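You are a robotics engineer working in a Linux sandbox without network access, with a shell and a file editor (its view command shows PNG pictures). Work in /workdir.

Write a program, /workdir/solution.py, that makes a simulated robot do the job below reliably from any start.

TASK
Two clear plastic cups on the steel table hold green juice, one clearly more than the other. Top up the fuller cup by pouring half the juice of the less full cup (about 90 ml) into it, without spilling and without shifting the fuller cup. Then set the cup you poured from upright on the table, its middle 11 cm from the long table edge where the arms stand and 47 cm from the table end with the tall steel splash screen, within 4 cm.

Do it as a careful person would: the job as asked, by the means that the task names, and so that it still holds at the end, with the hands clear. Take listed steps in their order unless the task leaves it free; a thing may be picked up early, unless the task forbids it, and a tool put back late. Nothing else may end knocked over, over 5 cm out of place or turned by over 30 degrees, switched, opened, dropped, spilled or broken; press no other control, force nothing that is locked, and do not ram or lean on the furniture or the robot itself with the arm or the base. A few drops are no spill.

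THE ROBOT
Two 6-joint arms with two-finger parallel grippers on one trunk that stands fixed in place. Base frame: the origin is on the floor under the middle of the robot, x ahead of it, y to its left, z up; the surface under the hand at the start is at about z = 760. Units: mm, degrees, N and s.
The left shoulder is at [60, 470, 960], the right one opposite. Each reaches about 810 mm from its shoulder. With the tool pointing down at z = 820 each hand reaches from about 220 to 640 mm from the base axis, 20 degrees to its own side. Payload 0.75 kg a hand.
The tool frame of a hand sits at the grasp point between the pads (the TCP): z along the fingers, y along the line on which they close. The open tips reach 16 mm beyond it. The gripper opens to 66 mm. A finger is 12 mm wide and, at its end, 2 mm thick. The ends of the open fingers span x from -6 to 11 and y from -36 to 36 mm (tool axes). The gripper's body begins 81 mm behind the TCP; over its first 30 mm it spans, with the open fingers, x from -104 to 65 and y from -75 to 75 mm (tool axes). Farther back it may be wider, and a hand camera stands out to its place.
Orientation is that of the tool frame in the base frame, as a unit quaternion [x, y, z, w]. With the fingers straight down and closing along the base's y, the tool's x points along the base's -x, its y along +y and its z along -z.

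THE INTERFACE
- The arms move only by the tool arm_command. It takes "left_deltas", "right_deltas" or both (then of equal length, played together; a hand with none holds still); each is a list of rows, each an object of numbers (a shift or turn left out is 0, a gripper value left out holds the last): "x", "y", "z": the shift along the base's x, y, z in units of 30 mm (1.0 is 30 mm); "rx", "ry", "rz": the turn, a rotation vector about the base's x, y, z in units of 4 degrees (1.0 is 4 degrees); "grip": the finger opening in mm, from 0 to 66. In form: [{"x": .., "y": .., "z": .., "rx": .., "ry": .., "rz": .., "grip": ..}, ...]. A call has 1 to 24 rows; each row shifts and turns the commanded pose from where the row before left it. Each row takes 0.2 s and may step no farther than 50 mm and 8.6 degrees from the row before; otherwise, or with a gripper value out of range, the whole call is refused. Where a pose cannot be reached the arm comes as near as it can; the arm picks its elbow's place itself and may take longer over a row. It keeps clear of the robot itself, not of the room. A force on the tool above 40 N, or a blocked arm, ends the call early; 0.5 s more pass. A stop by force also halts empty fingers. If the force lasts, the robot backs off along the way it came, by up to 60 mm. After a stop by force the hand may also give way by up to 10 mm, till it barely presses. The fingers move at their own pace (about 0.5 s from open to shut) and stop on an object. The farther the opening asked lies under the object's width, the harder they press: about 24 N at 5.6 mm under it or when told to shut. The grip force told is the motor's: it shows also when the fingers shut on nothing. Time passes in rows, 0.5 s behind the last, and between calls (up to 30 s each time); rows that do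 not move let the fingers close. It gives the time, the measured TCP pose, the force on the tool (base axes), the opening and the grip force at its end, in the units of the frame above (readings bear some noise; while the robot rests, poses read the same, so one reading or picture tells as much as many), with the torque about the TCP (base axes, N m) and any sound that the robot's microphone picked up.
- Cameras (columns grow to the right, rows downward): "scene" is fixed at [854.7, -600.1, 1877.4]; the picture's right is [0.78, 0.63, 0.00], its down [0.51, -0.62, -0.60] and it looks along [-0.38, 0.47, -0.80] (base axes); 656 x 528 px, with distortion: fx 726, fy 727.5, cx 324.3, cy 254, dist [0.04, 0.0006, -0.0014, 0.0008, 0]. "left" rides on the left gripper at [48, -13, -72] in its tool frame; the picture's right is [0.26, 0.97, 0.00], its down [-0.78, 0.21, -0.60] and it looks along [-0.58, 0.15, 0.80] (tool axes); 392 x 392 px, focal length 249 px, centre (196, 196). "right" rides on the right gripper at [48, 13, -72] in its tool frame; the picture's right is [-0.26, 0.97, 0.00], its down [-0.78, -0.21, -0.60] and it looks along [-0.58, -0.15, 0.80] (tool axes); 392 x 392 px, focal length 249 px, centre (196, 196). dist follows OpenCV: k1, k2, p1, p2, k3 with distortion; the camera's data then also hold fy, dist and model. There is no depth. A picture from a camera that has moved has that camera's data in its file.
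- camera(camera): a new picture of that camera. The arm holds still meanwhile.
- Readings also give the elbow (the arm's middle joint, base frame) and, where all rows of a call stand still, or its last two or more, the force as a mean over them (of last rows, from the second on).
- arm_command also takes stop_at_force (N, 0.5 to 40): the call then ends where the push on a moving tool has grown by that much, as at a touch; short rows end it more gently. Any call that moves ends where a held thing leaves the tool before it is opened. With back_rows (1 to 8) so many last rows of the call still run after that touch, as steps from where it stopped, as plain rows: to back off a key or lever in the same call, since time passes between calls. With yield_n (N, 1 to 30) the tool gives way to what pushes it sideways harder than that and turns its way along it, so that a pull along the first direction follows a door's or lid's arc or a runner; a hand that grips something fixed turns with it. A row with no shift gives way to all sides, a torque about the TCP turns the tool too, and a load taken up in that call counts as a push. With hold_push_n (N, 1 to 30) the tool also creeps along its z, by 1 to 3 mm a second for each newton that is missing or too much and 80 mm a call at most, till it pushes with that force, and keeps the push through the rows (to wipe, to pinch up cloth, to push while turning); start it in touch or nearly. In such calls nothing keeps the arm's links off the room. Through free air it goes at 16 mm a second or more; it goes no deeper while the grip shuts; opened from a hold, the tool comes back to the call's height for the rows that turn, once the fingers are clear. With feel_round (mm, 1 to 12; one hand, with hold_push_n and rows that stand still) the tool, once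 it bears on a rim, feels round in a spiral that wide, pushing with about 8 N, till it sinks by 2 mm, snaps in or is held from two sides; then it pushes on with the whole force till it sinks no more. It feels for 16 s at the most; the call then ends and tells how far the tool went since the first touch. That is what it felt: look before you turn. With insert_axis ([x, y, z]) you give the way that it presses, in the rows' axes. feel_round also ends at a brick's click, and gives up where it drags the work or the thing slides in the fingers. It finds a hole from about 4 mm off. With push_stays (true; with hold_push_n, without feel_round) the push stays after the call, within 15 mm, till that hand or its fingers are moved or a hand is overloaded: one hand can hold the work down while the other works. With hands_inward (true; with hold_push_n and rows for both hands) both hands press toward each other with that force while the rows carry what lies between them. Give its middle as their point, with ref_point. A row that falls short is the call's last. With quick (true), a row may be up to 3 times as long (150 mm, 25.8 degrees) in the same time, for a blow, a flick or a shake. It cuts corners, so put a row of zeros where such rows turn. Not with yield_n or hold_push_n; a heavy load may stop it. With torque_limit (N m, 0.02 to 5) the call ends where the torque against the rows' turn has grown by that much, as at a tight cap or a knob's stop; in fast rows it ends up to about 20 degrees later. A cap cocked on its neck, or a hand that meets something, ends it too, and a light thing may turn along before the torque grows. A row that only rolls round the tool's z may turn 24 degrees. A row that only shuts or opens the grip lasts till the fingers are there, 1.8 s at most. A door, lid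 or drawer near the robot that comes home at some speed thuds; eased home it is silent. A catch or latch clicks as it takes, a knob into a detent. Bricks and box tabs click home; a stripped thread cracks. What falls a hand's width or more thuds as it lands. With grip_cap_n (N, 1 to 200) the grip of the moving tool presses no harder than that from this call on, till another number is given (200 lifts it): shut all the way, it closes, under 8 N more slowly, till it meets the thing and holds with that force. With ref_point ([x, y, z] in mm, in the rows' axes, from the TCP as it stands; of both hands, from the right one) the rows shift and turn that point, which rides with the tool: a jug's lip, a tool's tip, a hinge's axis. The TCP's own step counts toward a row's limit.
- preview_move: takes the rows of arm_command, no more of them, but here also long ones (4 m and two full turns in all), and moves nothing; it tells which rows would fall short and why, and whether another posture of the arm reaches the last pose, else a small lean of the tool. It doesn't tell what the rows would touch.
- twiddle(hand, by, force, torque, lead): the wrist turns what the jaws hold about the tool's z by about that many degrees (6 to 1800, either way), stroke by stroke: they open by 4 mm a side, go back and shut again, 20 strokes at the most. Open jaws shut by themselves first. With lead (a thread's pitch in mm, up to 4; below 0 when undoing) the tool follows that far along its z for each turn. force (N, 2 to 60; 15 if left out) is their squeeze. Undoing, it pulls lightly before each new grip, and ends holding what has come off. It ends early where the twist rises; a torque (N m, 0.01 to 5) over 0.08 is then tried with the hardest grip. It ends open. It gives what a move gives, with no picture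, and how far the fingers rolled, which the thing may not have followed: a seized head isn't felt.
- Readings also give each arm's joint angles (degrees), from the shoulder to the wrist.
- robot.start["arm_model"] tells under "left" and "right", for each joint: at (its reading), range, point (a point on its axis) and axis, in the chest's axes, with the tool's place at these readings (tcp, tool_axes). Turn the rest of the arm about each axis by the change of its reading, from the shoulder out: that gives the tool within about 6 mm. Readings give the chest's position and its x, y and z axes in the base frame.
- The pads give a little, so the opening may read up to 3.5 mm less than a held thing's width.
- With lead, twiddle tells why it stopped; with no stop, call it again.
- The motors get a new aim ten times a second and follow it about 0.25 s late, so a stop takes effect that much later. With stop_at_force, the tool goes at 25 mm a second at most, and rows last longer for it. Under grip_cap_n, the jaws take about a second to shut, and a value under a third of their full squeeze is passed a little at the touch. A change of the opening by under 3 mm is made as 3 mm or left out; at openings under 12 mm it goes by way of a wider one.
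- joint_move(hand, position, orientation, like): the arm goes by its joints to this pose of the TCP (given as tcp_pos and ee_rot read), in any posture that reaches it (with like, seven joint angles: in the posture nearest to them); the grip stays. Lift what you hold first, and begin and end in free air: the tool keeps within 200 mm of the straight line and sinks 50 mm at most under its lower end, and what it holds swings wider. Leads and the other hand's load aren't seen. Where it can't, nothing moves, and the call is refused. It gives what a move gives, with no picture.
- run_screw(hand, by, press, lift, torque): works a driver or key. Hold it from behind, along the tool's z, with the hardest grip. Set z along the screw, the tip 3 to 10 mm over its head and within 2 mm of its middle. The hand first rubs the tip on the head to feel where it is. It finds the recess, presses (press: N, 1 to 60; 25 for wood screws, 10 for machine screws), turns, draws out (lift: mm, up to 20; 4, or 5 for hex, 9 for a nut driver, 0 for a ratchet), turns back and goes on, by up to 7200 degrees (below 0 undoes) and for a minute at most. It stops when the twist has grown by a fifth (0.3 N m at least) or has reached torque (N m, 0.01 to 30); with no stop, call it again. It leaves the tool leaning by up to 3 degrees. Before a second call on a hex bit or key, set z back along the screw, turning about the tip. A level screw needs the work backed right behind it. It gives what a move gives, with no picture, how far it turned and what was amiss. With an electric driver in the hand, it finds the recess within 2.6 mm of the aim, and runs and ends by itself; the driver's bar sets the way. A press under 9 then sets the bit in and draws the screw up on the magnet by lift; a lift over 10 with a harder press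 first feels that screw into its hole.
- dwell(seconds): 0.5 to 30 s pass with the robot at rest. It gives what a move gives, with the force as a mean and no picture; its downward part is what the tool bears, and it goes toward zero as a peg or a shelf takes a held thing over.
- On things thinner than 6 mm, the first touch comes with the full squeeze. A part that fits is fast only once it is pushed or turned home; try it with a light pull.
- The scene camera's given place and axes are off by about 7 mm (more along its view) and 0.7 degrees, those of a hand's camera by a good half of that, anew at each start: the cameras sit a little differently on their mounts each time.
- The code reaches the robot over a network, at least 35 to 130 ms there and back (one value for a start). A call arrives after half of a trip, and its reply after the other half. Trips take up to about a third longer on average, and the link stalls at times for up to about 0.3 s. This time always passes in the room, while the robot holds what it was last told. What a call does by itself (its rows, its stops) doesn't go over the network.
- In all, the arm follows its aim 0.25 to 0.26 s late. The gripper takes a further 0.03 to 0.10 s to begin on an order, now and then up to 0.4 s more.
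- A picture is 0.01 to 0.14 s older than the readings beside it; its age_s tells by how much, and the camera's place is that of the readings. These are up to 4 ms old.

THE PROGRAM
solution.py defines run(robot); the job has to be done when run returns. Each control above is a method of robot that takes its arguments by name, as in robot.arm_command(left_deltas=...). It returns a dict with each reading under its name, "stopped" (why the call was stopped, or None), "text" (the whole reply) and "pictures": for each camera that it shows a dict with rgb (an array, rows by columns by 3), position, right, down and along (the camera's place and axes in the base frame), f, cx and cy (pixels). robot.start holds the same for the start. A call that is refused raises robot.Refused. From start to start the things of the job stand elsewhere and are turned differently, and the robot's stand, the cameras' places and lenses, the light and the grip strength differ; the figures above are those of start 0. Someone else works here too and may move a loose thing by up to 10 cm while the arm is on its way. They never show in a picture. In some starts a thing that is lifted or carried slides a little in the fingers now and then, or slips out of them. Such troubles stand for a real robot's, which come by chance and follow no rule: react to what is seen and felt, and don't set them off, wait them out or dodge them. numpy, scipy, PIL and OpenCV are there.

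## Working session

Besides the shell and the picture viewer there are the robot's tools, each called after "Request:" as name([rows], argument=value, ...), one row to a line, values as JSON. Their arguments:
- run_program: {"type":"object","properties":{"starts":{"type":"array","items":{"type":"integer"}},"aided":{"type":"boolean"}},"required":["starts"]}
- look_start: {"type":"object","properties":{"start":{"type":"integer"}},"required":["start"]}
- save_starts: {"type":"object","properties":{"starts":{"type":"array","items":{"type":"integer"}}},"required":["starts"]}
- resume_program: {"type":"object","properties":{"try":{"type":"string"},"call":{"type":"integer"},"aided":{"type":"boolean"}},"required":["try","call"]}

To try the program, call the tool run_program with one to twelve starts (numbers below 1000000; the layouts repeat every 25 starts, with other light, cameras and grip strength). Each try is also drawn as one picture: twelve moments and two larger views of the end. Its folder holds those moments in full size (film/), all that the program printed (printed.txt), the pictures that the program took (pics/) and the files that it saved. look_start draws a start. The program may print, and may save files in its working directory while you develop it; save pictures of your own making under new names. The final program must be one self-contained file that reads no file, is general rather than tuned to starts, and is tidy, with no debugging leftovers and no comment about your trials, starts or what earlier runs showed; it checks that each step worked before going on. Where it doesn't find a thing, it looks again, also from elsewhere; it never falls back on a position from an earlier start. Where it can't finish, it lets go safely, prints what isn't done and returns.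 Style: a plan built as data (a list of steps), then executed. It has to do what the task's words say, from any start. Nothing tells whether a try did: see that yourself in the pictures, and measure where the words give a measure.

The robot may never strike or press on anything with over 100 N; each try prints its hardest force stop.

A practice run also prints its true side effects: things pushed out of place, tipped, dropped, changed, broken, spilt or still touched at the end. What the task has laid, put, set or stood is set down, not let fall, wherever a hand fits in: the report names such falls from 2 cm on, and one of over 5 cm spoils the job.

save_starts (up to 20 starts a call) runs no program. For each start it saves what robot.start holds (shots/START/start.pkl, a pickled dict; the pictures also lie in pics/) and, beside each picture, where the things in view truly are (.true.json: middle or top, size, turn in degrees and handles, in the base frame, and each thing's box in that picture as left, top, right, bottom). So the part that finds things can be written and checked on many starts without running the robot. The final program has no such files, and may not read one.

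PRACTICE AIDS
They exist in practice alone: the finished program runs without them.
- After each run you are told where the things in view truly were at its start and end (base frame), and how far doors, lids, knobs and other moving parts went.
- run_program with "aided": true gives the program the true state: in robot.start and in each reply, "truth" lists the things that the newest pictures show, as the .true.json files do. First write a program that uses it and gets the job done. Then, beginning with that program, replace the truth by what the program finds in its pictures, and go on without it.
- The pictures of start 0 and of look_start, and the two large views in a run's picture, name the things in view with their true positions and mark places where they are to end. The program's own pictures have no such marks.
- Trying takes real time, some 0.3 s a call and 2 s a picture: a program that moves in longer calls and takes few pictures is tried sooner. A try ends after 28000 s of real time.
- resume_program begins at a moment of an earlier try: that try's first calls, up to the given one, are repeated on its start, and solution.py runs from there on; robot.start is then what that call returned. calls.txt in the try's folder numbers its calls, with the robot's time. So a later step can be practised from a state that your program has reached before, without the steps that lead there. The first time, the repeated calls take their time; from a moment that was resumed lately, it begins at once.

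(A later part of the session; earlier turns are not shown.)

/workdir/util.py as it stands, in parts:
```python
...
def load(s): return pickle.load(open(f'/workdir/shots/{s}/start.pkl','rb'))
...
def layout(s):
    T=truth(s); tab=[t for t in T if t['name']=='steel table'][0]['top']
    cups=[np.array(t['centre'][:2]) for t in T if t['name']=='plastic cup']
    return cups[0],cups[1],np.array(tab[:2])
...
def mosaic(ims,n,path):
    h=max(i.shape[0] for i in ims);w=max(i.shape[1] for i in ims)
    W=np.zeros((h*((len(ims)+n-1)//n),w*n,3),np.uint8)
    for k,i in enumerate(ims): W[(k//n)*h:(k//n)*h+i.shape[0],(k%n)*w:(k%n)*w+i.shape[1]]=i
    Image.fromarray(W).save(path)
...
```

```bash
cd /workdir; cat > kin.py <<'E'
import numpy as np
from scipy.spatial.transform import Rotation as Rot
def Rx(a): a=np.radians(a);c,s=np.cos(a),np.sin(a);return np.array([[1,0,0],[0,c,-s],[0,s,c]])
def Ry(a): a=np.radians(a);c,s=np.cos(a),np.sin(a);return np.array([[c,0,s],[0,1,0],[-s,0,c]])
def Rz(a): a=np.radians(a);c,s=np.cos(a),np.sin(a);return np.array([[c,-s,0],[s,c,0],[0,0,1]])
SH={'left':np.array([60,470,960.]),'right':np.array([60,-470,960.])}
L1,L2,L3,OFF=305.9,300.,199.8,11.31
def ik(hand,p,R,flip=1):
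    """returns q (az,q1,q3,q4,q5,q6 in right-handed sense), elbow, wrist"""
    w=p-L3*R[:,2]; d=w-SH[hand]; az=np.degrees(np.arctan2(d[1],d[0])); r=np.hypot(d[0],d[1]); D=np.hypot(r,d[2])
    c=(D*D-L1*L1-L2*L2)/(2*L1*L2)
    if abs(c)>1: return None
    e=np.arccos(c); a1=np.arctan2(r,d[2])-np.arctan2(L2*np.sin(e),L1+L2*c)
    q1=np.degrees(a1)-OFF; q3=np.degrees(e)+OFF
    M=(Rz(az)@Ry(q1+q3)).T@R
    q5=np.degrees(np.arccos(np.clip(M[2,2],-1,1)))*flip
    q4=np.degrees(np.arctan2(M[1,2]*flip,M[0,2]*flip)); q6=np.degrees(np.arctan2(M[2,1]*flip,-M[2,0]*flip))
    el=SH[hand]+Rz(az)@np.array([np.sin(a1),0,np.cos(a1)])*L1
    return np.array([az,q1,q3,q4,q5,q6]),el,w
if __name__=='__main__':
    from util import *
    for s in (0,4):
        d=load(s)
        for h in SH: print(ik(h,np.array(d[h+'_tcp_pos']),Rot.from_quat(d[h+'_ee_rot']).as_matrix()),d[h+'_joint angles'],d[h+'_elbow'])
E
python3 kin.py
cat > search.py <<'E'
from kin import *
from util import layout
import sys
TAP=7.0
def hand_pts():
    P=[]
    for z in (-81,-111):
        for x in (-104,-60,-20,20,65):
            for y in (-75,-37,0,37,75):
                if x<-50 and abs(y)>40: continue
                P.append((x,y,z))
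    for y in(-30,30): P+= [(-135,y,-150),(-135,y,-110),(-80,y,-170)]
    for x in(-40,40):
        for y in(-40,40): P+=[(x,y,-150),(x,y,-200)]
    return np.array(P,float)
HP=hand_pts()
def cyl(P,c,r,top): 
    a=np.hypot(P[:,0]-c[0],P[:,1]-c[1])-r;b=P[:,2]-top
    return np.where((a>0)&(b>0),np.hypot(a,b),np.maximum(a,b))
def box(P,lo,hi):
    d=np.maximum(np.array(lo)-P,P-np.array(hi));return np.linalg.norm(np.maximum(d,0),axis=1)+np.minimum(d.max(1),0)
def clear(P,t):
    Q=P-[*t,0]
    return np.min([cyl(Q,(27,-352),95,1002),cyl(Q,(163,52),35,910),cyl(Q,(128,-86),50,978),cyl(Q,(257,-202),60,1000),cyl(Q,(-178,-298),95,830),
      box(Q,(-160,180,0),(125,350,950)),cyl(Q,(5,267),40,995),box(Q,(-330,-800,0),(-50,-560,1200)),box(Q,(-315,510,0),(320,560,1300)),box(P,(-200,-580,0),(200,580,860)),P[:,2]-760],0)
def grip(flip,beta,depth=14):
    # tool pose in the cup frame (origin at rim centre, z up, pinch at -x, lip at +x)
    R=np.array([[0,1,0],[1,0,0],[0,0,-1.]])  # y along +x
    if flip<0: R=R@Rz(180)
    R=Ry(-TAP)@R@Ry(beta)
    return np.array([-45.5+depth*np.tan(np.radians(TAP)),0,-depth]),R
a=np.radians(np.arange(0,360,45));CUP=np.vstack([np.c_[47*np.cos(a),47*np.sin(a),0*a],np.c_[31*np.cos(a),31*np.sin(a),0*a-125]])
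def margin(hand,p,R,t,extra=None,cups=()):
    s=ik(hand,p,R)
    if s is None: return -999,None
    q,el,w=s
    m=min((70-q[1])*3,(q[2]-35)*3,(122-q[4])*4,(q[4]-20)*3,(165-abs(q[5]))*3,(140-abs(q[3]))*3)
    if m<-20: return m,q
    P=p+HP@R.T
    F=el+(w-el)*np.linspace(0,1,5)[:,None]
    m=min(m,clear(P,t).min(),clear(F,t).min()-40)
    for c in cups: m=min(m,cyl(P,c,48,885).min()+10)
    if extra is not None: m=min(m,clear(extra,t)[extra[:,2]>790].min()+10)
    return m,q
def best(s,betas,hands=('left','right')):
    a,b,t=layout(s);g=t+[-200,70];out=[]
    for hand in hands:
      for flip in(1,-1):
        for beta in betas:
            gp,gR=grip(flip,beta)
            def st(c):
                return max((margin(hand,np.array([*c,885])+Rz(y)@gp,Rz(y)@gR,t,None,[b])[0],y) for y in range(-180,180,15))
            m1=st(a)
            if m1[0]<0: continue
            m3=st(g)
            def pour(y):
                m=999
                for tilt,back,up in((75,10,20),(55,20,35),(0,55,140)):
                    C=Rz(y)@Ry(tilt);lip=np.array([*b,885+up])-Rz(y)@[back,0,0];o=lip-C@[47,0,0]
                    m=min(m,margin(hand,o+C@gp,C@gR,t,o+CUP@C.T,[b])[0])
                    if m<0: break
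                return m
            m2=max((pour(y),y) for y in range(-180,180,15))
            out.append((round(min(m1[0],m2[0],m3[0])),hand[0],flip,beta,m1[1],m2[1],m3[1]))
    return sorted(out,reverse=True)
if __name__=='__main__':
    for s in range(25):
        print(s,[best(s,bs)[:1] for bs in([0],[-20,20],[-40,40])],flush=True)
E
python3 search.py
```

```text
(array([-60.05053474,  14.13080016,  65.43208816,  -0.11251637,
       101.16247348, -59.95702671]), array([ 125.60359978,  356.13942899, 1236.23676088]), array([ 272.89633495,  100.50048558, 1290.58361709])) [60.1, 14.2, 0.0, 65.4, 0.1, 101.2, 60.0] [126.0, 356.0, 1236.0]
(array([50.08607191,  6.65326502, 75.6656555 , -0.10572686, 98.34099626,
       49.95674563]), array([ 120.53307393, -397.63900869, 1250.988735  ]), array([ 311.29676011, -169.60087117, 1291.08641408])) [50.1, 6.8, 0.0, 75.5, 0.0, 98.4, 49.9] [120.8, -396.9, 1250.9]
(array([-5.99404471e+01,  1.50318522e+01,  5.61135490e+01, -1.04782613e-02,
        1.09522695e+02, -5.98292996e+01]), array([ 127.99002411,  352.51998979, 1234.1361228 ]), array([ 270.19676011,  106.80087117, 1331.08641408])) [59.9, 15.2, 0.0, 55.9, 0.1, 109.7, 59.8] [128.1, 352.1, 1234.2]
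(array([ 6.05581657e+01,  1.86222959e+01,  5.88870129e+01, -3.96345849e-02,
        1.03258412e+02,  6.05493342e+01]), array([ 135.02707775, -337.07541238, 1225.09772087]), array([ 278.99874606,  -82.00250789, 1289.98201881])) [60.5, 18.7, 0.0, 58.8, 0.0, 103.3, 60.5] [135.0, -337.2, 1225.2]
0 [[(0, 'r', 1, 0, 45, -75, 60)], [(27, 'r', -1, -20, 30, -60, 15)], [(44, 'r', 1, 40, 15, -60, 15)]]
1 [[(15, 'r', -1, 0, 45, -45, 60)], [(40, 'r', 1, -20, 75, 90, 90)], [(46, 'r', -1, -40, -60, -45, -60)]]
2 [[(32, 'r', 1, 0, 60, 120, 60)], [(62, 'r', -1, -20, 15, -60, 15)], [(51, 'r', -1, -40, 30, -45, 15)]]
3 [[(25, 'r', -1, 0, 30, -45, 60)], [(37, 'r', 1, -20, 75, 90, 90)], [(41, 'r', 1, -40, 75, 75, 75)]]
4 [[(-1, 'r', 1, 0, 60, -60, 60)], [(39, 'r', 1, -20, 135, 135, 90)], [(43, 'r', 1, -40, -165, 90, 90)]]
5 [[(40, 'r', -1, 0, 60, -30, 60)], [(53, 'r', -1, -20, 45, -60, 15)], [(51, 'r', -1, -40, 30, -45, 30)]]
6 [[(-15, 'l', 1, 0, 75, 105, 45)], [(-1, 'l', 1, 20, 60, -180, 0)], [(63, 'l', 1, -40, 105, 30, 105)]]
7 [[(-13, 'l', 1, 0, 0, 120, 45)], [(-3, 'l', -1, 20, 60, 75, 105)], [(42, 'r', -1, -40, -15, -45, 30)]]
8 [[(-4, 'r', 1, 0, 75, -105, 60)], [(25, 'r', -1, -20, 45, -45, 15)], [(40, 'r', 1, -40, 90, 90, 90)]]
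9 [[(-1, 'l', 1, 0, -30, 90, 75)], [(40, 'r', -1, -20, 30, -30, 15)], [(46, 'l', 1, -40, 105, 30, 90)]]
10 [[(0, 'r', 1, 0, 60, -60, 60)], [(22, 'r', -1, -20, 15, -45, 30)], [(29, 'r', 1, -40, 90, 90, 90)]]
11 [[(-49, 'l', 1, 0, -30, 120, 30)], [(19, 'r', 1, -20, 90, 120, 105)], [(57, 'r', -1, -40, -60, -45, -45)]]
12 [[(6, 'r', 1, 0, 60, 120, 60)], [(27, 'r', -1, -20, 45, -60, 30)], [(33, 'r', 1, -40, -165, 90, 90)]]
13 [[(55, 'r', -1, 0, 60, -30, 60)], [(65, 'r', -1, -20, 30, -45, 0)], [(41, 'r', 1, -40, -165, 90, 90)]]
14 [[(-6, 'l', -1, 0, -180, -165, 105)], [(-2, 'l', 1, 20, -15, 135, -30)], [(61, 'l', 1, -40, 90, 30, 90)]]
15 [[(0, 'l', 1, 0, 75, 135, 45)], [(30, 'r', 1, -20, 105, 135, 105)], [(40, 'r', 1, -40, 105, 90, 90)]]
16 [[(0, 'r', 1, 0, 60, -75, 60)], [(15, 'r', -1, -20, 45, -30, 30)], [(32, 'r', 1, 40, 15, -60, 15)]]
17 [[(0, 'l', -1, 0, 30, -180, 105)], [(8, 'l', 1, -20, 90, 30, 75)], [(51, 'l', 1, -40, 120, 30, 90)]]
18 [[(0, 'r', 1, 0, 60, 120, 60)], [(21, 'r', -1, -20, 30, -60, 30)], [(37, 'r', 1, -40, 90, 75, 90)]]
19 [[(-7, 'l', 1, 0, 45, 135, 45)], [(-5, 'l', 1, -20, 90, 90, 90)], [(41, 'r', 1, -40, 105, 90, 90)]]
20 [[(-1, 'l', 1, 0, 30, 90, 45)], [(40, 'r', -1, -20, 30, -30, 15)], [(43, 'l', 1, -40, 120, 30, 90)]]
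21 [[(-6, 'r', 1, 0, 45, -165, 45)], [(-5, 'r', -1, 20, 30, -135, 90)], [(41, 'r', -1, -40, 30, -60, 15)]]
22 [[(-7, 'l', 1, 0, 0, 150, 45)], [(18, 'r', 1, -20, 105, 135, 105)], [(38, 'l', -1, -40, -60, -135, -90)]]
23 [[(-13, 'l', 1, 0, -30, 165, 75)], [(-7, 'l', 1, 20, -15, 135, -15)], [(45, 'r', -1, -40, -60, -45, 15)]]
24 [[(-11, 'l', 1, 0, 45, 135, 75)], [(-16, 'l', 1, -20, 75, 75, 90)], [(27, 'l', -1, -40, -30, -135, -90)]]
```

```bash
cd /workdir; python3 - <<'E'
from search import *
for s in (0,2,5): 
    print(s,layout(s)); print(best(s,[-40,-30,30,40]))
E
cat > lib0.py <<'E'
import numpy as np, pickle, json
from scipy.spatial.transform import Rotation as Rot
def Rx(a): a=np.radians(a);c,s=np.cos(a),np.sin(a);return np.array([[1,0,0],[0,c,-s],[0,s,c]])
def Ry(a): a=np.radians(a);c,s=np.cos(a),np.sin(a);return np.array([[c,0,s],[0,1,0],[-s,0,c]])
def Rz(a): a=np.radians(a);c,s=np.cos(a),np.sin(a);return np.array([[c,-s,0],[s,c,0],[0,0,1]])
def rv(R): return np.degrees(Rot.from_matrix(R).as_rotvec())
def vr(v): return Rot.from_rotvec(np.radians(v)).as_matrix()
TAP=7
def grip(flip,beta,depth=14):
    R=np.array([[0,1,0],[1,0,0],[0,0,-1.]])
    if flip<0: R=R@Rz(180)
    R=Ry(-TAP)@R@Ry(beta)
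    return np.array([-45.5+depth*np.tan(np.radians(TAP)),0,-depth]),R
class Bot:
    def __init__(s,robot):
        s.r=robot;s.last=robot.start;s.log=[]
    def pose(s,h): return np.array(s.last[h+'_tcp_pos'],float),Rot.from_quat(s.last[h+'_ee_rot']).as_matrix()
    def path(s,h,poses,grip=None,v=25,w=6,**kw):
        p,R=s.pose(h);rows=[]
        for P,Q in poses:
            d=P-p;a=rv(Q@R.T);n=int(max(1,np.ceil(np.linalg.norm(d)/v),np.ceil(np.linalg.norm(a)/w)))
            for i in range(n):
                r=dict(zip(('x','y','z','rx','ry','rz'),map(float,[*(d/n/30),*(a/n/4)])))
                if grip is not None: r['grip']=grip
                rows.append(r)
            p,R=P,Q
        for i in range(0,len(rows),24):
            s.last=s.r.arm_command(**{h+'_deltas':rows[i:i+24]},**kw)
            if s.last['stopped']: print('STOP',s.last['stopped']);break
        pp,RR=s.pose(h)
        print(h,'t',s.last['t'],'err',(pp-p).round(1),rv(RR@R.T).round(1),'F',s.last[h+'_contact_force'],'gap',s.last[h+'_finger_gap'],s.last[h+'_grasp_force'],s.last[h+'_joint angles'])
    def move(s,h,P,Q,n=1,**kw):
        for i in range(n): s.path(h,[(np.array(P,float),Q)],**kw)
    def grip(s,h,g,n=2,**kw):
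        s.last=s.r.arm_command(**{h+'_deltas':[{'grip':g}]+[{}]*n},**kw);print('grip',s.last[h+'_finger_gap'],s.last[h+'_grasp_force'],s.last[h+'_contact_force'])
    def pic(s,c,tag=''):
        r=s.r.camera(camera=c);s.log.append((tag,c,r['pictures'][c],{k:v for k,v in s.last.items() if k not in('pictures','text')},r.get('truth')))
        return r
    def cups(s,r):
        t=r['truth'];t=t['things'] if isinstance(t,dict) else t
        return [x for x in t if x['name']=='plastic cup']
    def save(s): pickle.dump(s.log,open('log.pkl','wb'))
CAMP={'left':np.array([48,-13,-72.]),'right':np.array([48,13,-72.])}
def camR(h):
    sg=1 if h=='left' else -1
    a=np.array([-0.58,0.15*sg,0.80]);a/=np.linalg.norm(a);r=np.array([0.26*sg,0.97,0]);r-=a*(a@r);r/=np.linalg.norm(r)
    return np.stack([r,np.cross(a,r),a],1)
def lookpose(h,eye,tgt,roll=180):
    a=np.array(tgt,float)-eye;a/=np.linalg.norm(a);r=np.cross(a,[0,0,1]);r/=np.linalg.norm(r)
    C=np.stack([r,np.cross(a,r),a],1)@Rz(roll);R=C@camR(h).T
    return np.array(eye)-R@CAMP[h],R
E
cat > e1.py <<'E'
def run(robot):
    b=Bot(robot)
    try:
        print(robot.start['truth'] if False else [c for c in b.cups(robot.start)])
        A,B=[np.array(c['centre'][:2]) for c in b.cups(robot.start)[:2]]
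        h='right';gp,gR=grip(-1,-40);y=20
        P=np.array([*A,885])+Rz(y)@gp;R=Rz(y)@gR
        b.move('left',*lookpose('left',np.array([A[0]-90,A[1]+220,1000.]),[*A,860]),v=40,w=8)
        b.move(h,P-R[:,2]*60+[0,0,70],R,n=2,v=40,w=8);b.pic(h,'far')
        b.move(h,P-R[:,2]*60,R,n=2,grip=44);b.pic(h,'pre');b.pic('left','pre')
        b.move(h,P,R,n=2,v=10);b.pic(h,'in');b.pic('left','in')
        b.grip(h,0);b.pic(h,'shut');print(b.cups(b.pic('left','shut'))[0])
        b.move(h,P+[0,0,60],R,v=8);b.pic(h,'lift');print(b.cups(b.pic('left','lift'))[0])
        o=np.array([*A,885+60.])
        for t in (20,40):
            C=Rz(y)@Ry(t);b.move(h,o+C@gp,C@gR,w=3);b.pic(h,f't{t}');print(b.cups(b.pic('left',f't{t}'))[0])
        b.pic('scene')
        b.move(h,P+[0,0,60],R,w=3);print(b.cups(b.pic('left','back'))[0])
        b.move(h,P+[0,0,5],R,v=6);print(b.cups(b.pic('left','down'))[0])
        b.grip(h,40);print(b.cups(b.pic('left','open'))[0])
        b.move(h,P-R[:,2]*70,R,v=10)
        print(b.last['text'])
    finally: b.save()
E
cat lib0.py e1.py > solution.py
```

```text
0 (array([399.,  13.]), array([ 522., -172.]), array([610., -50.]))
[(44, 'r', 1, 40, 15, -60, 15), (41, 'r', 1, -40, 90, 75, 75), (37, 'r', -1, 40, 165, 75, 165), (37, 'r', -1, -40, 30, -60, 30), (34, 'r', -1, -30, 30, -60, 30), (30, 'r', 1, -30, 75, 90, 75), (29, 'r', -1, 30, 105, 90, 105), (25, 'r', 1, 30, 15, -60, 15), (-999, 'l', 1, 40, -90, 165, -90), (-999, 'l', 1, 30, -30, 165, -30), (-999, 'l', 1, -30, 75, 165, 60), (-999, 'l', 1, -40, 75, 165, 75), (-999, 'l', -1, 40, 90, 165, 90), (-999, 'l', -1, 30, 45, 165, 45), (-999, 'l', -1, -30, -60, 165, -45), (-999, 'l', -1, -40, -75, 165, -60)]
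2 (array([363.,  90.]), array([ 402., -130.]), array([560.,   0.]))
[(56, 'r', -1, -30, 30, -45, 15), (51, 'r', -1, -40, 30, -45, 15), (41, 'r', 1, -30, 105, 105, 90), (41, 'r', 1, -40, 105, 90, 90), (41, 'r', -1, 30, 120, 90, 120), (35, 'r', 1, 30, 0, -45, 0), (21, 'r', 1, 40, 0, -45, 60), (19, 'r', -1, 40, 120, 90, 120), (0, 'l', -1, 40, 135, 30, 120), (-1, 'l', 1, 40, -15, -150, -15), (-2, 'l', -1, -40, -90, -180, -90), (-3, 'l', 1, -30, 105, 120, 90), (-3, 'l', -1, 30, 120, 120, 120), (-4, 'l', 1, -40, 105, 90, 105), (-17, 'l', -1, -30, -15, 165, -15), (-24, 'l', 1, 30, -15, -180, -15)]
5 (array([300.,  32.]), array([ 416., -127.]), array([560.,   0.]))
[(51, 'r', -1, -40, 30, -45, 30), (47, 'r', -1, -30, 45, -60, 30), (41, 'r', 1, -30, -165, 105, 90), (41, 'r', 1, -40, -150, 90, 90), (39, 'r', 1, 30, 15, -45, 0), (33, 'r', -1, 30, 165, 90, 120), (22, 'r', 1, 40, 90, -45, 60), (19, 'r', -1, 40, 165, 90, 120), (0, 'l', 1, -40, -30, 60, 105), (0, 'l', -1, 40, -105, 60, 120), (-2, 'l', 1, 40, 120, 150, -15), (-2, 'l', -1, -40, 135, 150, -90), (-9, 'l', 1, -30, -45, 120, 90), (-9, 'l', -1, 30, -120, 120, 120), (-20, 'l', 1, 30, -165, 120, -15), (-20, 'l', -1, -30, 150, 120, -15)]
```

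Request:
run_program(starts=[0], aided=true)

```text
start 0: the program ran to its end; ended at 31 s after 32 calls; force stops 0; side effects: none; picture: runs/004_start0/film.png
truly, at the start (base frame, mm): plastic cup middle [399.0, 13.0, 823.0], turned 128.0 degrees; plastic cup middle [522.0, -172.0, 823.0], turned -53.0 degrees; steel table top [610.0, -50.0, 760.0], turned -90.0 degrees; right juicer latch middle [539.0, 133.0, 890.0], turned to 0.0 degrees (shut 0.0, open 28.0); juicer lid middle [562.0, 217.0, 947.0], turned -90.0 degrees; pulp lump middle [458.0, 200.0, 795.0], turned 160.0 degrees; pulp lump middle [455.0, 221.0, 792.0], turned 99.0 degrees; pulp box middle [457.0, 217.0, 805.0], turned -90.0 degrees; left juicer latch middle [539.0, 301.0, 890.0], turned to 0.0 degrees (shut 0.0, open 28.0); wiping cloth middle [432.0, -348.0, 777.0], its own corners [[451.0, -413.0, 761.0], [510.0, -340.0, 763.0], [424.0, -252.0, 761.0], [384.0, -370.0, 761.0]], 23% lying open; juicer strainer middle [590.0, 211.0, 889.0], turned -90.0 degrees; juicer middle [584.0, 217.0, 835.0], turned -90.0 degrees; yellow power lead middle [495.0, 480.0, 1003.0]
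truly, at the end (base frame, mm): plastic cup middle [402.0, 24.0, 823.0], turned 124.0 degrees; plastic cup middle [522.0, -172.0, 823.0], turned -53.0 degrees; steel table top [610.0, -50.0, 760.0], turned -90.0 degrees; pulp lump middle [458.0, 200.0, 795.0], turned 160.0 degrees; pulp lump middle [455.0, 221.0, 792.0], turned 99.0 degrees; pulp box middle [457.0, 217.0, 805.0], turned -90.0 degrees; pulp lump middle [459.0, 200.0, 779.0], turned -39.0 degrees; right juicer latch middle [539.0, 133.0, 890.0], turned to 0.0 degrees (shut 0.0, open 28.0); juicer lid middle [562.0, 217.0, 947.0], turned -90.0 degrees; pulp lump middle [486.0, 201.0, 778.0], turned 62.0 degrees; left juicer latch middle [539.0, 301.0, 890.0], turned to 0.0 degrees (shut 0.0, open 28.0); juicer strainer middle [590.0, 211.0, 889.0], turned -90.0 degrees; juicer middle [584.0, 217.0, 835.0], turned -90.0 degrees; plastic cup middle [591.0, 354.0, 823.0], turned 110.0 degrees; wiping cloth middle [432.0, -348.0, 777.0], its own corners [[451.0, -413.0, 761.0], [510.0, -340.0, 763.0], [424.0, -252.0, 761.0], [384.0, -370.0, 761.0]], 23% lying open; yellow power lead middle [495.0, 480.0, 1003.0]
truly, parts that move: right juicer latch turns from 0 (shut) to 28 (open) degrees: 0 at the start, 0 to 0 on the way, 0 at the end; left juicer latch turns from 0 (shut) to 28 (open) degrees: 0 at the start, 0 to 0 on the way, 0 at the end; tool drawer slides from 0 (shut) to 340 (open) mm: 0 at the start, 0 to 0 on the way, 0 at the end; juicer speed dial turns from 0 (shut) to 90 (open) degrees: 0 at the start, 0 to 0 on the way, 0 at the end
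'size': [95.0, 95.0, 125.0], 'yaw': 115.0, 'tilt': 3, 'foot_top_z': [758.0, 891.0]}
right t 16.1 err [ -3.   -1.6 -26.8] [-2.   2.1 -0.2] F [-1.0, -0.4, -10.4] gap 7.3 24.4 [46.6, 30.5, 0.0, 84.9, 43.7, 50.5, -89.3]
{'name': 'plastic cup', 'centre': [396.0, 4.0, 859.0], 'size': [95.0, 95.0, 125.0], 'yaw': 115.0, 'tilt': 3, 'foot_top_z': [793.0, 925.0]}
right t 18.2 err [ 2.8  3.1 20.9] [ 1.4 -2.  -0.3] F [-17.6, -14.8, -4.7] gap 7.3 24.5 [44.1, 34.5, 0.0, 66.5, 42.7, 73.7, -72.4]
{'name': 'plastic cup', 'centre': [384.0, 7.0, 913.0], 'size': [95.0, 95.0, 125.0], 'yaw': 114.0, 'tilt': 18, 'foot_top_z': [835.0, 992.0]}
right t 20.5 err [-0.5 -0.7 -0.5] [ 0.1 -0.4 -0.6] F [-21.8, -19.5, -4.6] gap 7.3 24.2 [41.8, 48.1, 0.0, 46.7, 48.8, 94.8, -55.5]
{'name': 'plastic cup', 'centre': [361.0, -2.0, 903.0], 'size': [95.0, 95.0, 125.0], 'yaw': 112.0, 'tilt': 39, 'foot_top_z': [818.0, 988.0]}
right t 24.2 err [  2.   -2.  -16.1] [-1.7  1.9  0.5] F [16.2, 14.0, -4.8] gap 7.2 24.0 [46.0, 30.4, 0.0, 83.1, 43.0, 52.6, -89.0]
{'name': 'plastic cup', 'centre': [400.0, 4.0, 869.0], 'size': [95.0, 95.0, 125.0], 'yaw': 116.0, 'tilt': 3, 'foot_top_z': [803.0, 935.0]}
right t 26.3 err [ 0.3  1.9 21. ] [ 1.8 -1.8  0.3] F [3.7, 2.3, 2.7] gap 7.2 24.1 [46.6, 30.3, 0.0, 88.2, 49.0, 45.0, -97.9]
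{'name': 'plastic cup', 'centre': [402.0, 9.0, 854.0], 'size': [95.0, 95.0, 125.0], 'yaw': 116.0, 'tilt': 5, 'foot_top_z': [785.0, 923.0]}
grip 40.1 0.2 [1.1, 2.1, 0.3]
{'name': 'plastic cup', 'centre': [408.0, 27.0, 823.0], 'size': [95.0, 95.0, 125.0], 'yaw': 116.0, 'tilt': 0, 'foot_top_z': [760.0, 885.0]}
right t 30.5 err [ -1.8   2.6 -14.2] [-0.8  0.9  0. ] F [11.3, 10.6, -5.2] gap 40.1 0.1 [42.1, 25.9, 0.0, 92.0, 46.3, 50.5, -96.9]
t: 30.5
left_tcp_pos: [334.4, 168.6, 952.7]
left_ee_rot: [0.647, 0.738, -0.093, 0.165]
left_contact_force: [0.9, 0.5, -0.6]
left_ft_torque: [0.05, 0.03, 0.02]
left_finger_gap: 66.0
left_grasp_force: 0.1
left_joint angles: [42.8, 1.2, 0.0, 112.5, 13.6, 47.6, -47.3]
left_elbow: [108.0, 425.1, 1259.2]
right_tcp_pos: [365.3, -43.9, 910.0]
right_ee_rot: [0.78, -0.524, -0.249, -0.233]
right_contact_force: [11.3, 10.6, -5.2]
right_ft_torque: [0.18, -0.27, -0.3]
right_finger_gap: 40.1
right_grasp_force: 0.1
right_joint angles: [42.1, 25.9, 0.0, 92.0, 46.3, 50.5, -96.9]
right_elbow: [196.9, -345.9, 1203.9]
right joints allow a turn about the tool's z of: [270.0, -70.0]
chest position: [-0.1, -0.1, 960.0]
chest axes: [[1.0, 0.0, 0.0], [0.0, 1.0, 0.0], [0.0, 0.0, 1.0]]
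```

```bash
cd /workdir; ls runs/004_start0 runs/004_start0/*/ | head -80 | tr '\n' ' '; cut -c1-260 runs/004_start0/printed.txt | head -16; python3 - <<'E'
from util import *
L=pickle.load(open('runs/004_start0/log.pkl','rb'))
ims=[l[2]['rgb'] for l in L if l[1]!='scene']
print([(l[0],l[1]) for l in L])
mosaic(ims[:15],5,'pics/z.png')
E
```

```text
runs/004_start0: calls.txt film film.png log.pkl pics printed.txt solution.py  runs/004_start0/film/: 00_0s.png 01_6s.png 02_6s.png 03_12s.png 04_12s.png 05_18s.png 06_18s.png 07_21s.png 08_21s.png 09_26s.png 10_26s.png 11_31s.png  runs/004_start0/pics/: 000_left.json 000_left.png 000_right.json 000_right.png 000_scene.json 000_scene.png 005_right.json 005_right.png 008_right.json 008_right.png 009_left.json 009_left.png 013_right.json 013_right.png 014_left.json 014_left.png 016_right.json 016_right.png 017_left.json 017_left.png 019_right.json 019_right.png 020_left.json 020_left.png 023_right.json 023_right.png 024_left.json 024_left.png 026_right.json 026_right.png 027_left.json 027_left.png 028_scene.json 028_scene.png 030_left.json 030_left.png 033_left.json 033_left.png 035_left.json 035_left.png [{'name': 'plastic cup', 'centre': [399.0, 13.0, 823.0], 'size': [95.0, 95.0, 125.0], 'yaw': 128.0, 'tilt': 0, 'foot_top_z': [760.0, 885.0]}, {'name': 'plastic cup', 'centre': [522.0, -172.0, 823.0], 'size': [95.0, 95.0, 125.0], 'yaw': -53.0, 'tilt': 0, 'foot_
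left t 2.8 err [-2.4  1.9  1.8] [ 0.4  1.5 -0.3] F [5.2, -6.5, 3.9] gap 66.0 0.1 [42.9, 1.3, 0.0, 112.0, 13.4, 48.0, -47.1]
right t 6.5 err [-3.7 -2.2 -1.6] [-0.6  1.1  0.3] F [-13.8, -10.2, -3.6] gap 66.0 0.0 [42.3, 20.4, 0.0, 85.6, 41.1, 59.3, -87.2]
right t 7.3 err [-1.1  0.2 -0.4] [-0.3  0.6  0.7] F [-12.2, -10.6, -2.1] gap 66.0 0.0 [42.3, 20.9, 0.0, 84.7, 41.1, 59.4, -87.6]
right t 8.5 err [3.4 2.  5.8] [ 0.5 -0.5  0.1] F [2.7, 1.8, 6.2] gap 44.0 0.1 [42.2, 25.4, 0.0, 90.7, 46.6, 50.5, -97.1]
right t 9.3 err [ 1.  -0.6 -0.7] [ 0.2 -0.2 -0. ] F [3.7, 3.1, 5.8] gap 44.0 0.0 [42.2, 25.5, 0.0, 91.9, 47.0, 49.9, -97.8]
right t 11.3 err [-0.6 -3.6 -1.7] [-0.3  0.2 -0.1] F [-9.5, -12.5, 5.6] gap 44.0 0.0 [46.3, 32.9, 0.0, 88.8, 49.2, 44.5, -98.1]
right t 12.1 err [-1.1  0.5 -2.7] [-0.3  0.2 -0.3] F [-9.8, -12.3, 2.5] gap 44.0 0.1 [46.6, 33.5, 0.0, 88.0, 49.0, 44.5, -97.4]
grip 7.2 23.9 [-3.6, -3.5, 5.0]
{'name': 'plastic cup', 'centre': [401.0, 7.0, 824.0], 'size': [95.0, 95.0, 125.0], 'yaw': 115.0, 'tilt': 3, 'foot_top_z': [758.0, 891.0]}
right t 16.1 err [ -3.   -1.6 -26.8] [-2.   2.1 -0.2] F [-1.0, -0.4, -10.4] gap 7.3 24.4 [46.6, 30.5, 0.0, 84.9, 43.7, 50.5, -89.3]
{'name': 'plastic cup', 'centre': [396.0, 4.0, 859.0], 'size': [95.0, 95.0, 125.0], 'yaw': 115.0, 'tilt': 3, 'foot_top_z': [793.0, 925.0]}
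right t 18.2 err [ 2.8  3.1 20.9] [ 1.4 -2.  -0.3] F [-17.6, -14.8, -4.7] gap 7.3 24.5 [44.1, 34.5, 0.0, 66.5, 42.7, 73.7, -72.4]
{'name': 'plastic cup', 'centre': [384.0, 7.0, 913.0], 'size': [95.0, 95.0, 125.0], 'yaw': 114.0, 'tilt': 18, 'foot_top_z': [835.0, 992.0]}
right t 20.5 err [-0.5 -0.7 -0.5] [ 0.1 -0.4 -0.6] F [-21.8, -19.5, -4.6] gap 7.3 24.2 [41.8, 48.1, 0.0, 46.7, 48.8, 94.8, -55.5]
{'name': 'plastic cup', 'centre': [361.0, -2.0, 903.0], 'size': [95.0, 95.0, 125.0], 'yaw': 112.0, 'tilt': 39, 'foot_top_z': [818.0, 988.0]}
[('far', 'right'), ('pre', 'right'), ('pre', 'left'), ('in', 'right'), ('in', 'left'), ('shut', 'right'), ('shut', 'left'), ('lift', 'right'), ('lift', 'left'), ('t20', 'right'), ('t20', 'left'), ('t40', 'right'), ('t40', 'left'), ('', 'scene'), ('back', 'left'), ('down', 'left'), ('open', 'left')]
```

View /workdir/pics/z.png

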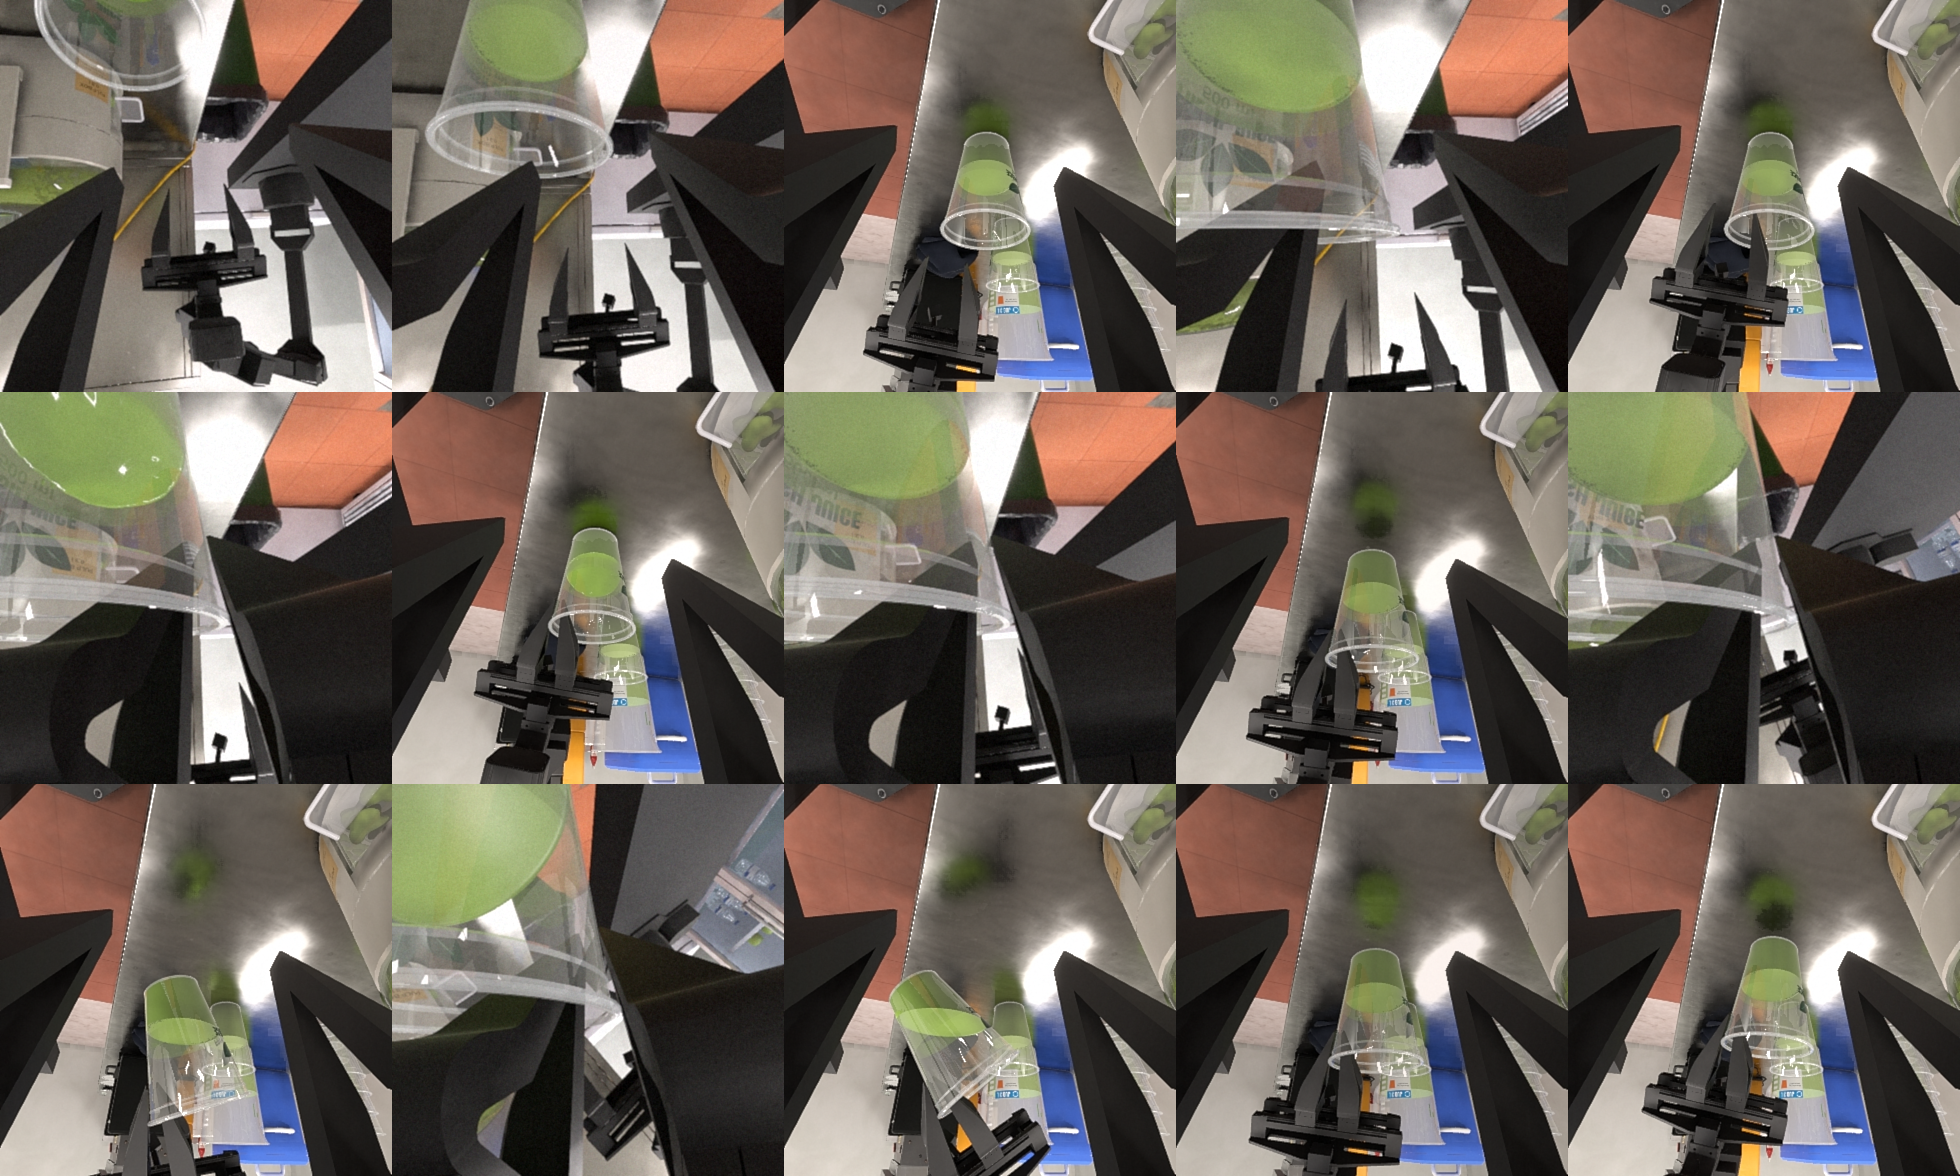

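```bash
cd /workdir; cat > e2.py <<'E'
from kin import ik as _ik
E
python3 - <<'E'
s=open('/workdir/kin.py').read()
k=s[s.index("SH={"):s.index("if __name__")]
open('/workdir/e2.py','w').write(k+'''
def run(robot):
    b=Bot(robot);rng=np.random.default_rng(int(abs(robot.start['left_tcp_pos'][1])*10));rec=[]
    A,B=[np.array(c['centre'][:2]) for c in b.cups(robot.start)[:2]]
    T=np.array([t for t in robot.start['truth'] if t['name']=='steel table'][0]['top'][:2])
    cmd={h:b.pose(h) for h in SH};home=dict(cmd)
    def go(h,P,Q,tag=''):
        p,R=cmd[h];d=P-p;a=rv(Q@R.T);n=int(max(1,np.ceil(np.linalg.norm(d)/35),np.ceil(np.linalg.norm(a)/7)))
        r=dict(zip(('x','y','z','rx','ry','rz'),map(float,[*(d/n/30),*(a/n/4)])))
        for i in range(0,n,24): b.last=robot.arm_command(**{h+'_deltas':[r]*min(24,n-i)})
        cmd[h]=(P,Q);rec.append((h,tag,P,Q,{k:v for k,v in b.last.items() if k.startswith(h) or k in('t','stopped')}))
        if b.last['stopped']: print(b.last['stopped'])
    try:
        for h,sg in(('left',1),('right',-1)):
            o='left' if h=='right' else 'right'
            go(o,np.array([200,-sg*300,1120.]),home[o][1])
            M=(A+B)/2;n=0
            while n<7:
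                az=sg*rng.uniform(80,175);el=rng.uniform(30,80);d=rng.uniform(280,380)
                eye=np.array([*M,830])+d*(Rz(az)@Ry(-el))[:,0]
                P,Q=lookpose(h,eye,[*M,830],180+rng.uniform(-20,20));s=ik(h,P,Q)
                if s is None or P[2]<990 or s[0][2]<35 or not 20<s[0][4]<118 or abs(s[0][5])>150 or abs(s[0][3])>110: continue
                go(h,P,Q,'big');b.pic(h,'look');n+=1
                for k in range(3):
                    dd=rng.normal(size=3)*4;aa=rng.normal(size=3)*1.2
                    for j in range(2): go(h,cmd[h][0]+dd,vr(aa)@cmd[h][1],'small')
            if h=='left':
                C=T+[-310,540]
                for eye,tg in(([-70,-230,1080],[0,-60,800]),([20,-200,1150],[20,-50,760]),([-40,-330,1120],[30,-150,780])):
                    go(h,*lookpose(h,np.array([*C,0.])+eye,np.array([*C,0.])+tg),'big');b.pic(h,'corner')
    finally: b.save();pickle.dump(rec,open('rec.pkl','wb'))
''')
E
cat lib0.py e2.py > solution.py
```

```text
(no output)
```

Request:
run_program(starts=[2,8,14], aided=true)

```text
start 2: the program ran to its end; ended at 107 s after 120 calls; force stops 0; side effects: none; picture: runs/005_start2/film.png
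truly, at the start (base frame, mm): plastic cup middle [363.0, 90.0, 823.0], turned 82.0 degrees; plastic cup middle [402.0, -130.0, 823.0], turned 0.0 degrees; steel table top [560.0, 0.0, 760.0], turned -90.0 degrees; right juicer latch middle [489.0, 183.0, 890.0], turned to 0.0 degrees (shut 0.0, open 28.0); juicer lid middle [512.0, 267.0, 947.0], turned -90.0 degrees; pulp lump middle [408.0, 250.0, 795.0], turned 160.0 degrees; pulp box middle [407.0, 267.0, 805.0], turned -90.0 degrees; pulp lump middle [405.0, 271.0, 792.0], turned 99.0 degrees; juicer strainer middle [540.0, 261.0, 889.0], turned -90.0 degrees; left juicer latch middle [489.0, 351.0, 890.0], turned to 0.0 degrees (shut 0.0, open 28.0); wiping cloth middle [382.0, -298.0, 777.0], its own corners [[401.0, -363.0, 761.0], [460.0, -290.0, 763.0], [374.0, -202.0, 761.0], [334.0, -320.0, 761.0]], 23% lying open; juicer middle [534.0, 267.0, 835.0], turned -90.0 degrees
truly, at the end (base frame, mm): plastic cup middle [363.0, 90.0, 823.0], turned 82.0 degrees; plastic cup middle [402.0, -130.0, 823.0], turned 0.0 degrees; steel table top [560.0, 0.0, 760.0], turned -90.0 degrees; right juicer latch middle [489.0, 183.0, 890.0], turned to 0.0 degrees (shut 0.0, open 28.0); wiping cloth middle [382.0, -298.0, 777.0], its own corners [[401.0, -363.0, 761.0], [460.0, -290.0, 763.0], [374.0, -202.0, 761.0], [334.0, -320.0, 761.0]], 23% lying open; yellow power lead middle [445.0, 530.0, 1003.0]; juicer lid middle [512.0, 267.0, 947.0], turned -90.0 degrees; left juicer latch middle [489.0, 351.0, 890.0], turned to 0.0 degrees (shut 0.0, open 28.0); pulp box middle [407.0, 267.0, 805.0], turned -90.0 degrees; plastic cup middle [685.0, -86.0, 914.0], turned 75.0 degrees; juicer strainer middle [540.0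, 261.0, 889.0], turned -90.0 degrees; plastic cup middle [685.0, -86.0, 884.0], turned 75.0 degrees; plastic cup middle [685.0, -86.0, 853.0], turned 75.0 degrees; juicer middle [534.0, 267.0, 835.0], turned -90.0 degrees; plastic cup middle [685.0, -86.0, 823.0], turned 75.0 degrees
truly, parts that move: right juicer latch turns from 0 (shut) to 28 (open) degrees: 0 at the start, 0 to 0 on the way, 0 at the end; left juicer latch turns from 0 (shut) to 28 (open) degrees: 0 at the start, 0 to 0 on the way, 0 at the end; film roll turns from 0 (shut) to 360 (open) degrees: -0 at the start, -0 to -0 on the way, -0 at the end; juicer speed dial turns from 0 (shut) to 90 (open) degrees: 0 at the start, 0 to 0 on the way, 0 at the end; tool drawer slides from 0 (shut) to 340 (open) mm: 0 at the start, 0 to 0 on the way, 0 at the end

start 8: the program ran to its end; ended at 117 s after 120 calls; force stops 0; side effects: none; picture: runs/005_start8/film.png
truly, at the start (base frame, mm): plastic cup middle [348.0, 38.0, 823.0], turned -173.0 degrees; plastic cup middle [514.0, -117.0, 823.0], turned -27.0 degrees; steel table top [610.0, 0.0, 760.0], turned -90.0 degrees; right juicer latch middle [539.0, 183.0, 890.0], turned to 0.0 degrees (shut 0.0, open 28.0); juicer lid middle [562.0, 267.0, 947.0], turned -90.0 degrees; wiping cloth middle [432.0, -298.0, 777.0], its own corners [[451.0, -363.0, 761.0], [510.0, -290.0, 763.0], [424.0, -202.0, 761.0], [384.0, -320.0, 761.0]], 23% lying open; pulp lump middle [458.0, 251.0, 795.0], turned 160.0 degrees; pulp lump middle [455.0, 271.0, 792.0], turned 99.0 degrees; pulp box middle [456.0, 267.0, 805.0], turned -90.0 degrees; juicer strainer middle [590.0, 261.0, 889.0], turned -90.0 degrees; left juicer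 latch middle [539.0, 351.0, 890.0], turned to 0.0 degrees (shut 0.0, open 28.0); juicer middle [584.0, 267.0, 835.0], turned -90.0 degrees; measuring jug middle [635.0, -363.0, 875.0], turned 69.0 degrees
truly, at the end (base frame, mm): plastic cup middle [348.0, 38.0, 823.0], turned -173.0 degrees; plastic cup middle [514.0, -117.0, 823.0], turned -27.0 degrees; steel table top [610.0, 0.0, 760.0], turned -90.0 degrees; yellow power lead middle [495.0, 530.0, 1003.0]; wiping cloth middle [432.0, -298.0, 777.0], its own corners [[451.0, -363.0, 761.0], [510.0, -290.0, 763.0], [424.0, -202.0, 761.0], [384.0, -320.0, 761.0]], 23% lying open; juicer lid middle [562.0, 267.0, 947.0], turned -90.0 degrees; left juicer latch middle [539.0, 351.0, 890.0], turned to 0.0 degrees (shut 0.0, open 28.0); pulp lump middle [455.0, 271.0, 792.0], turned 99.0 degrees; pulp box middle [456.0, 267.0, 805.0], turned -90.0 degrees; right juicer latch middle [539.0, 183.0, 890.0], turned to 0.0 degrees (shut 0.0, open 28.0)
truly, parts that move: right juicer latch turns from 0 (shut) to 28 (open) degrees: 0 at the start, 0 to 0 on the way, 0 at the end; left juicer latch turns from 0 (shut) to 28 (open) degrees: 0 at the start, 0 to 0 on the way, 0 at the end; film roll turns from 0 (shut) to 360 (open) degrees: -0 at the start, -0 to -0 on the way, -0 at the end; tool drawer slides from 0 (shut) to 340 (open) mm: 0 at the start, 0 to 0 on the way, 0 at the end; juicer speed dial turns from 0 (shut) to 90 (open) degrees: 0 at the start, 0 to 0 on the way, 0 at the end

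start 14: the program ran to its end; ended at 107 s after 120 calls; force stops 0; side effects: none; picture: runs/005_start14/film.png
truly, at the start (base frame, mm): plastic cup middle [382.0, 136.0, 823.0], turned 129.0 degrees; plastic cup middle [448.0, -22.0, 823.0], turned 132.0 degrees; steel table top [610.0, 100.0, 760.0], turned -90.0 degrees; right juicer latch middle [539.0, 283.0, 890.0], turned to 0.0 degrees (shut 0.0, open 28.0); wiping cloth middle [432.0, -198.0, 777.0], its own corners [[451.0, -263.0, 761.0], [510.0, -190.0, 763.0], [424.0, -102.0, 761.0], [384.0, -220.0, 761.0]], 23% lying open; juicer lid middle [562.0, 367.0, 947.0], turned -90.0 degrees; pulp lump middle [458.0, 351.0, 795.0], turned 160.0 degrees; pulp box middle [456.0, 367.0, 805.0], turned -90.0 degrees; pulp lump middle [455.0, 371.0, 792.0], turned 99.0 degrees; juicer strainer middle [590.0, 361.0, 889.0], turned -90.0 degrees; left juicer latch middle [539.0, 451.0, 890.0], turned to 0.0 degrees (shut 0.0, open 28.0)
truly, at the end (base frame, mm): plastic cup middle [382.0, 136.0, 823.0], turned 129.0 degrees; plastic cup middle [448.0, -22.0, 823.0], turned 132.0 degrees; steel table top [610.0, 100.0, 760.0], turned -90.0 degrees; wiping cloth middle [432.0, -198.0, 777.0], its own corners [[451.0, -263.0, 761.0], [510.0, -190.0, 763.0], [424.0, -102.0, 761.0], [384.0, -220.0, 761.0]], 23% lying open; measuring jug middle [635.0, -263.0, 875.0], turned 69.0 degrees; juicer lid middle [562.0, 367.0, 947.0], turned -90.0 degrees; right juicer latch middle [539.0, 283.0, 890.0], turned to 0.0 degrees (shut 0.0, open 28.0); cup sealer middle [452.0, -507.0, 970.0], turned -90.0 degrees; pulp box middle [456.0, 367.0, 805.0], turned -90.0 degrees; plastic cup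 middle [735.0, 14.0, 914.0], turned 75.0 degrees; plastic cup middle [735.0, 14.0, 884.0], turned 75.0 degrees; left juicer latch middle [539.0, 451.0, 890.0], turned to 0.0 degrees (shut 0.0, open 28.0); film roll middle [456.0, -512.0, 1152.0], turned to -0.0 degrees (shut 0.0, open 360.0); plastic cup middle [735.0, 14.0, 853.0], turned 75.0 degrees
truly, parts that move: right juicer latch turns from 0 (shut) to 28 (open) degrees: 0 at the start, 0 to 0 on the way, 0 at the end; left juicer latch turns from 0 (shut) to 28 (open) degrees: 0 at the start, 0 to 0 on the way, 0 at the end; film roll turns from 0 (shut) to 360 (open) degrees: -0 at the start, -0 to -0 on the way, -0 at the end; tool drawer slides from 0 (shut) to 340 (open) mm: 0 at the start, 0 to 0 on the way, 0 at the end; sealer drawer slides from 0 (shut) to 125 (open) mm: 0 at the start, 0 to 0 on the way, 0 at the end; juicer speed dial turns from 0 (shut) to 90 (open) degrees: 0 at the start, 0 to 0 on the way, 0 at the end
```

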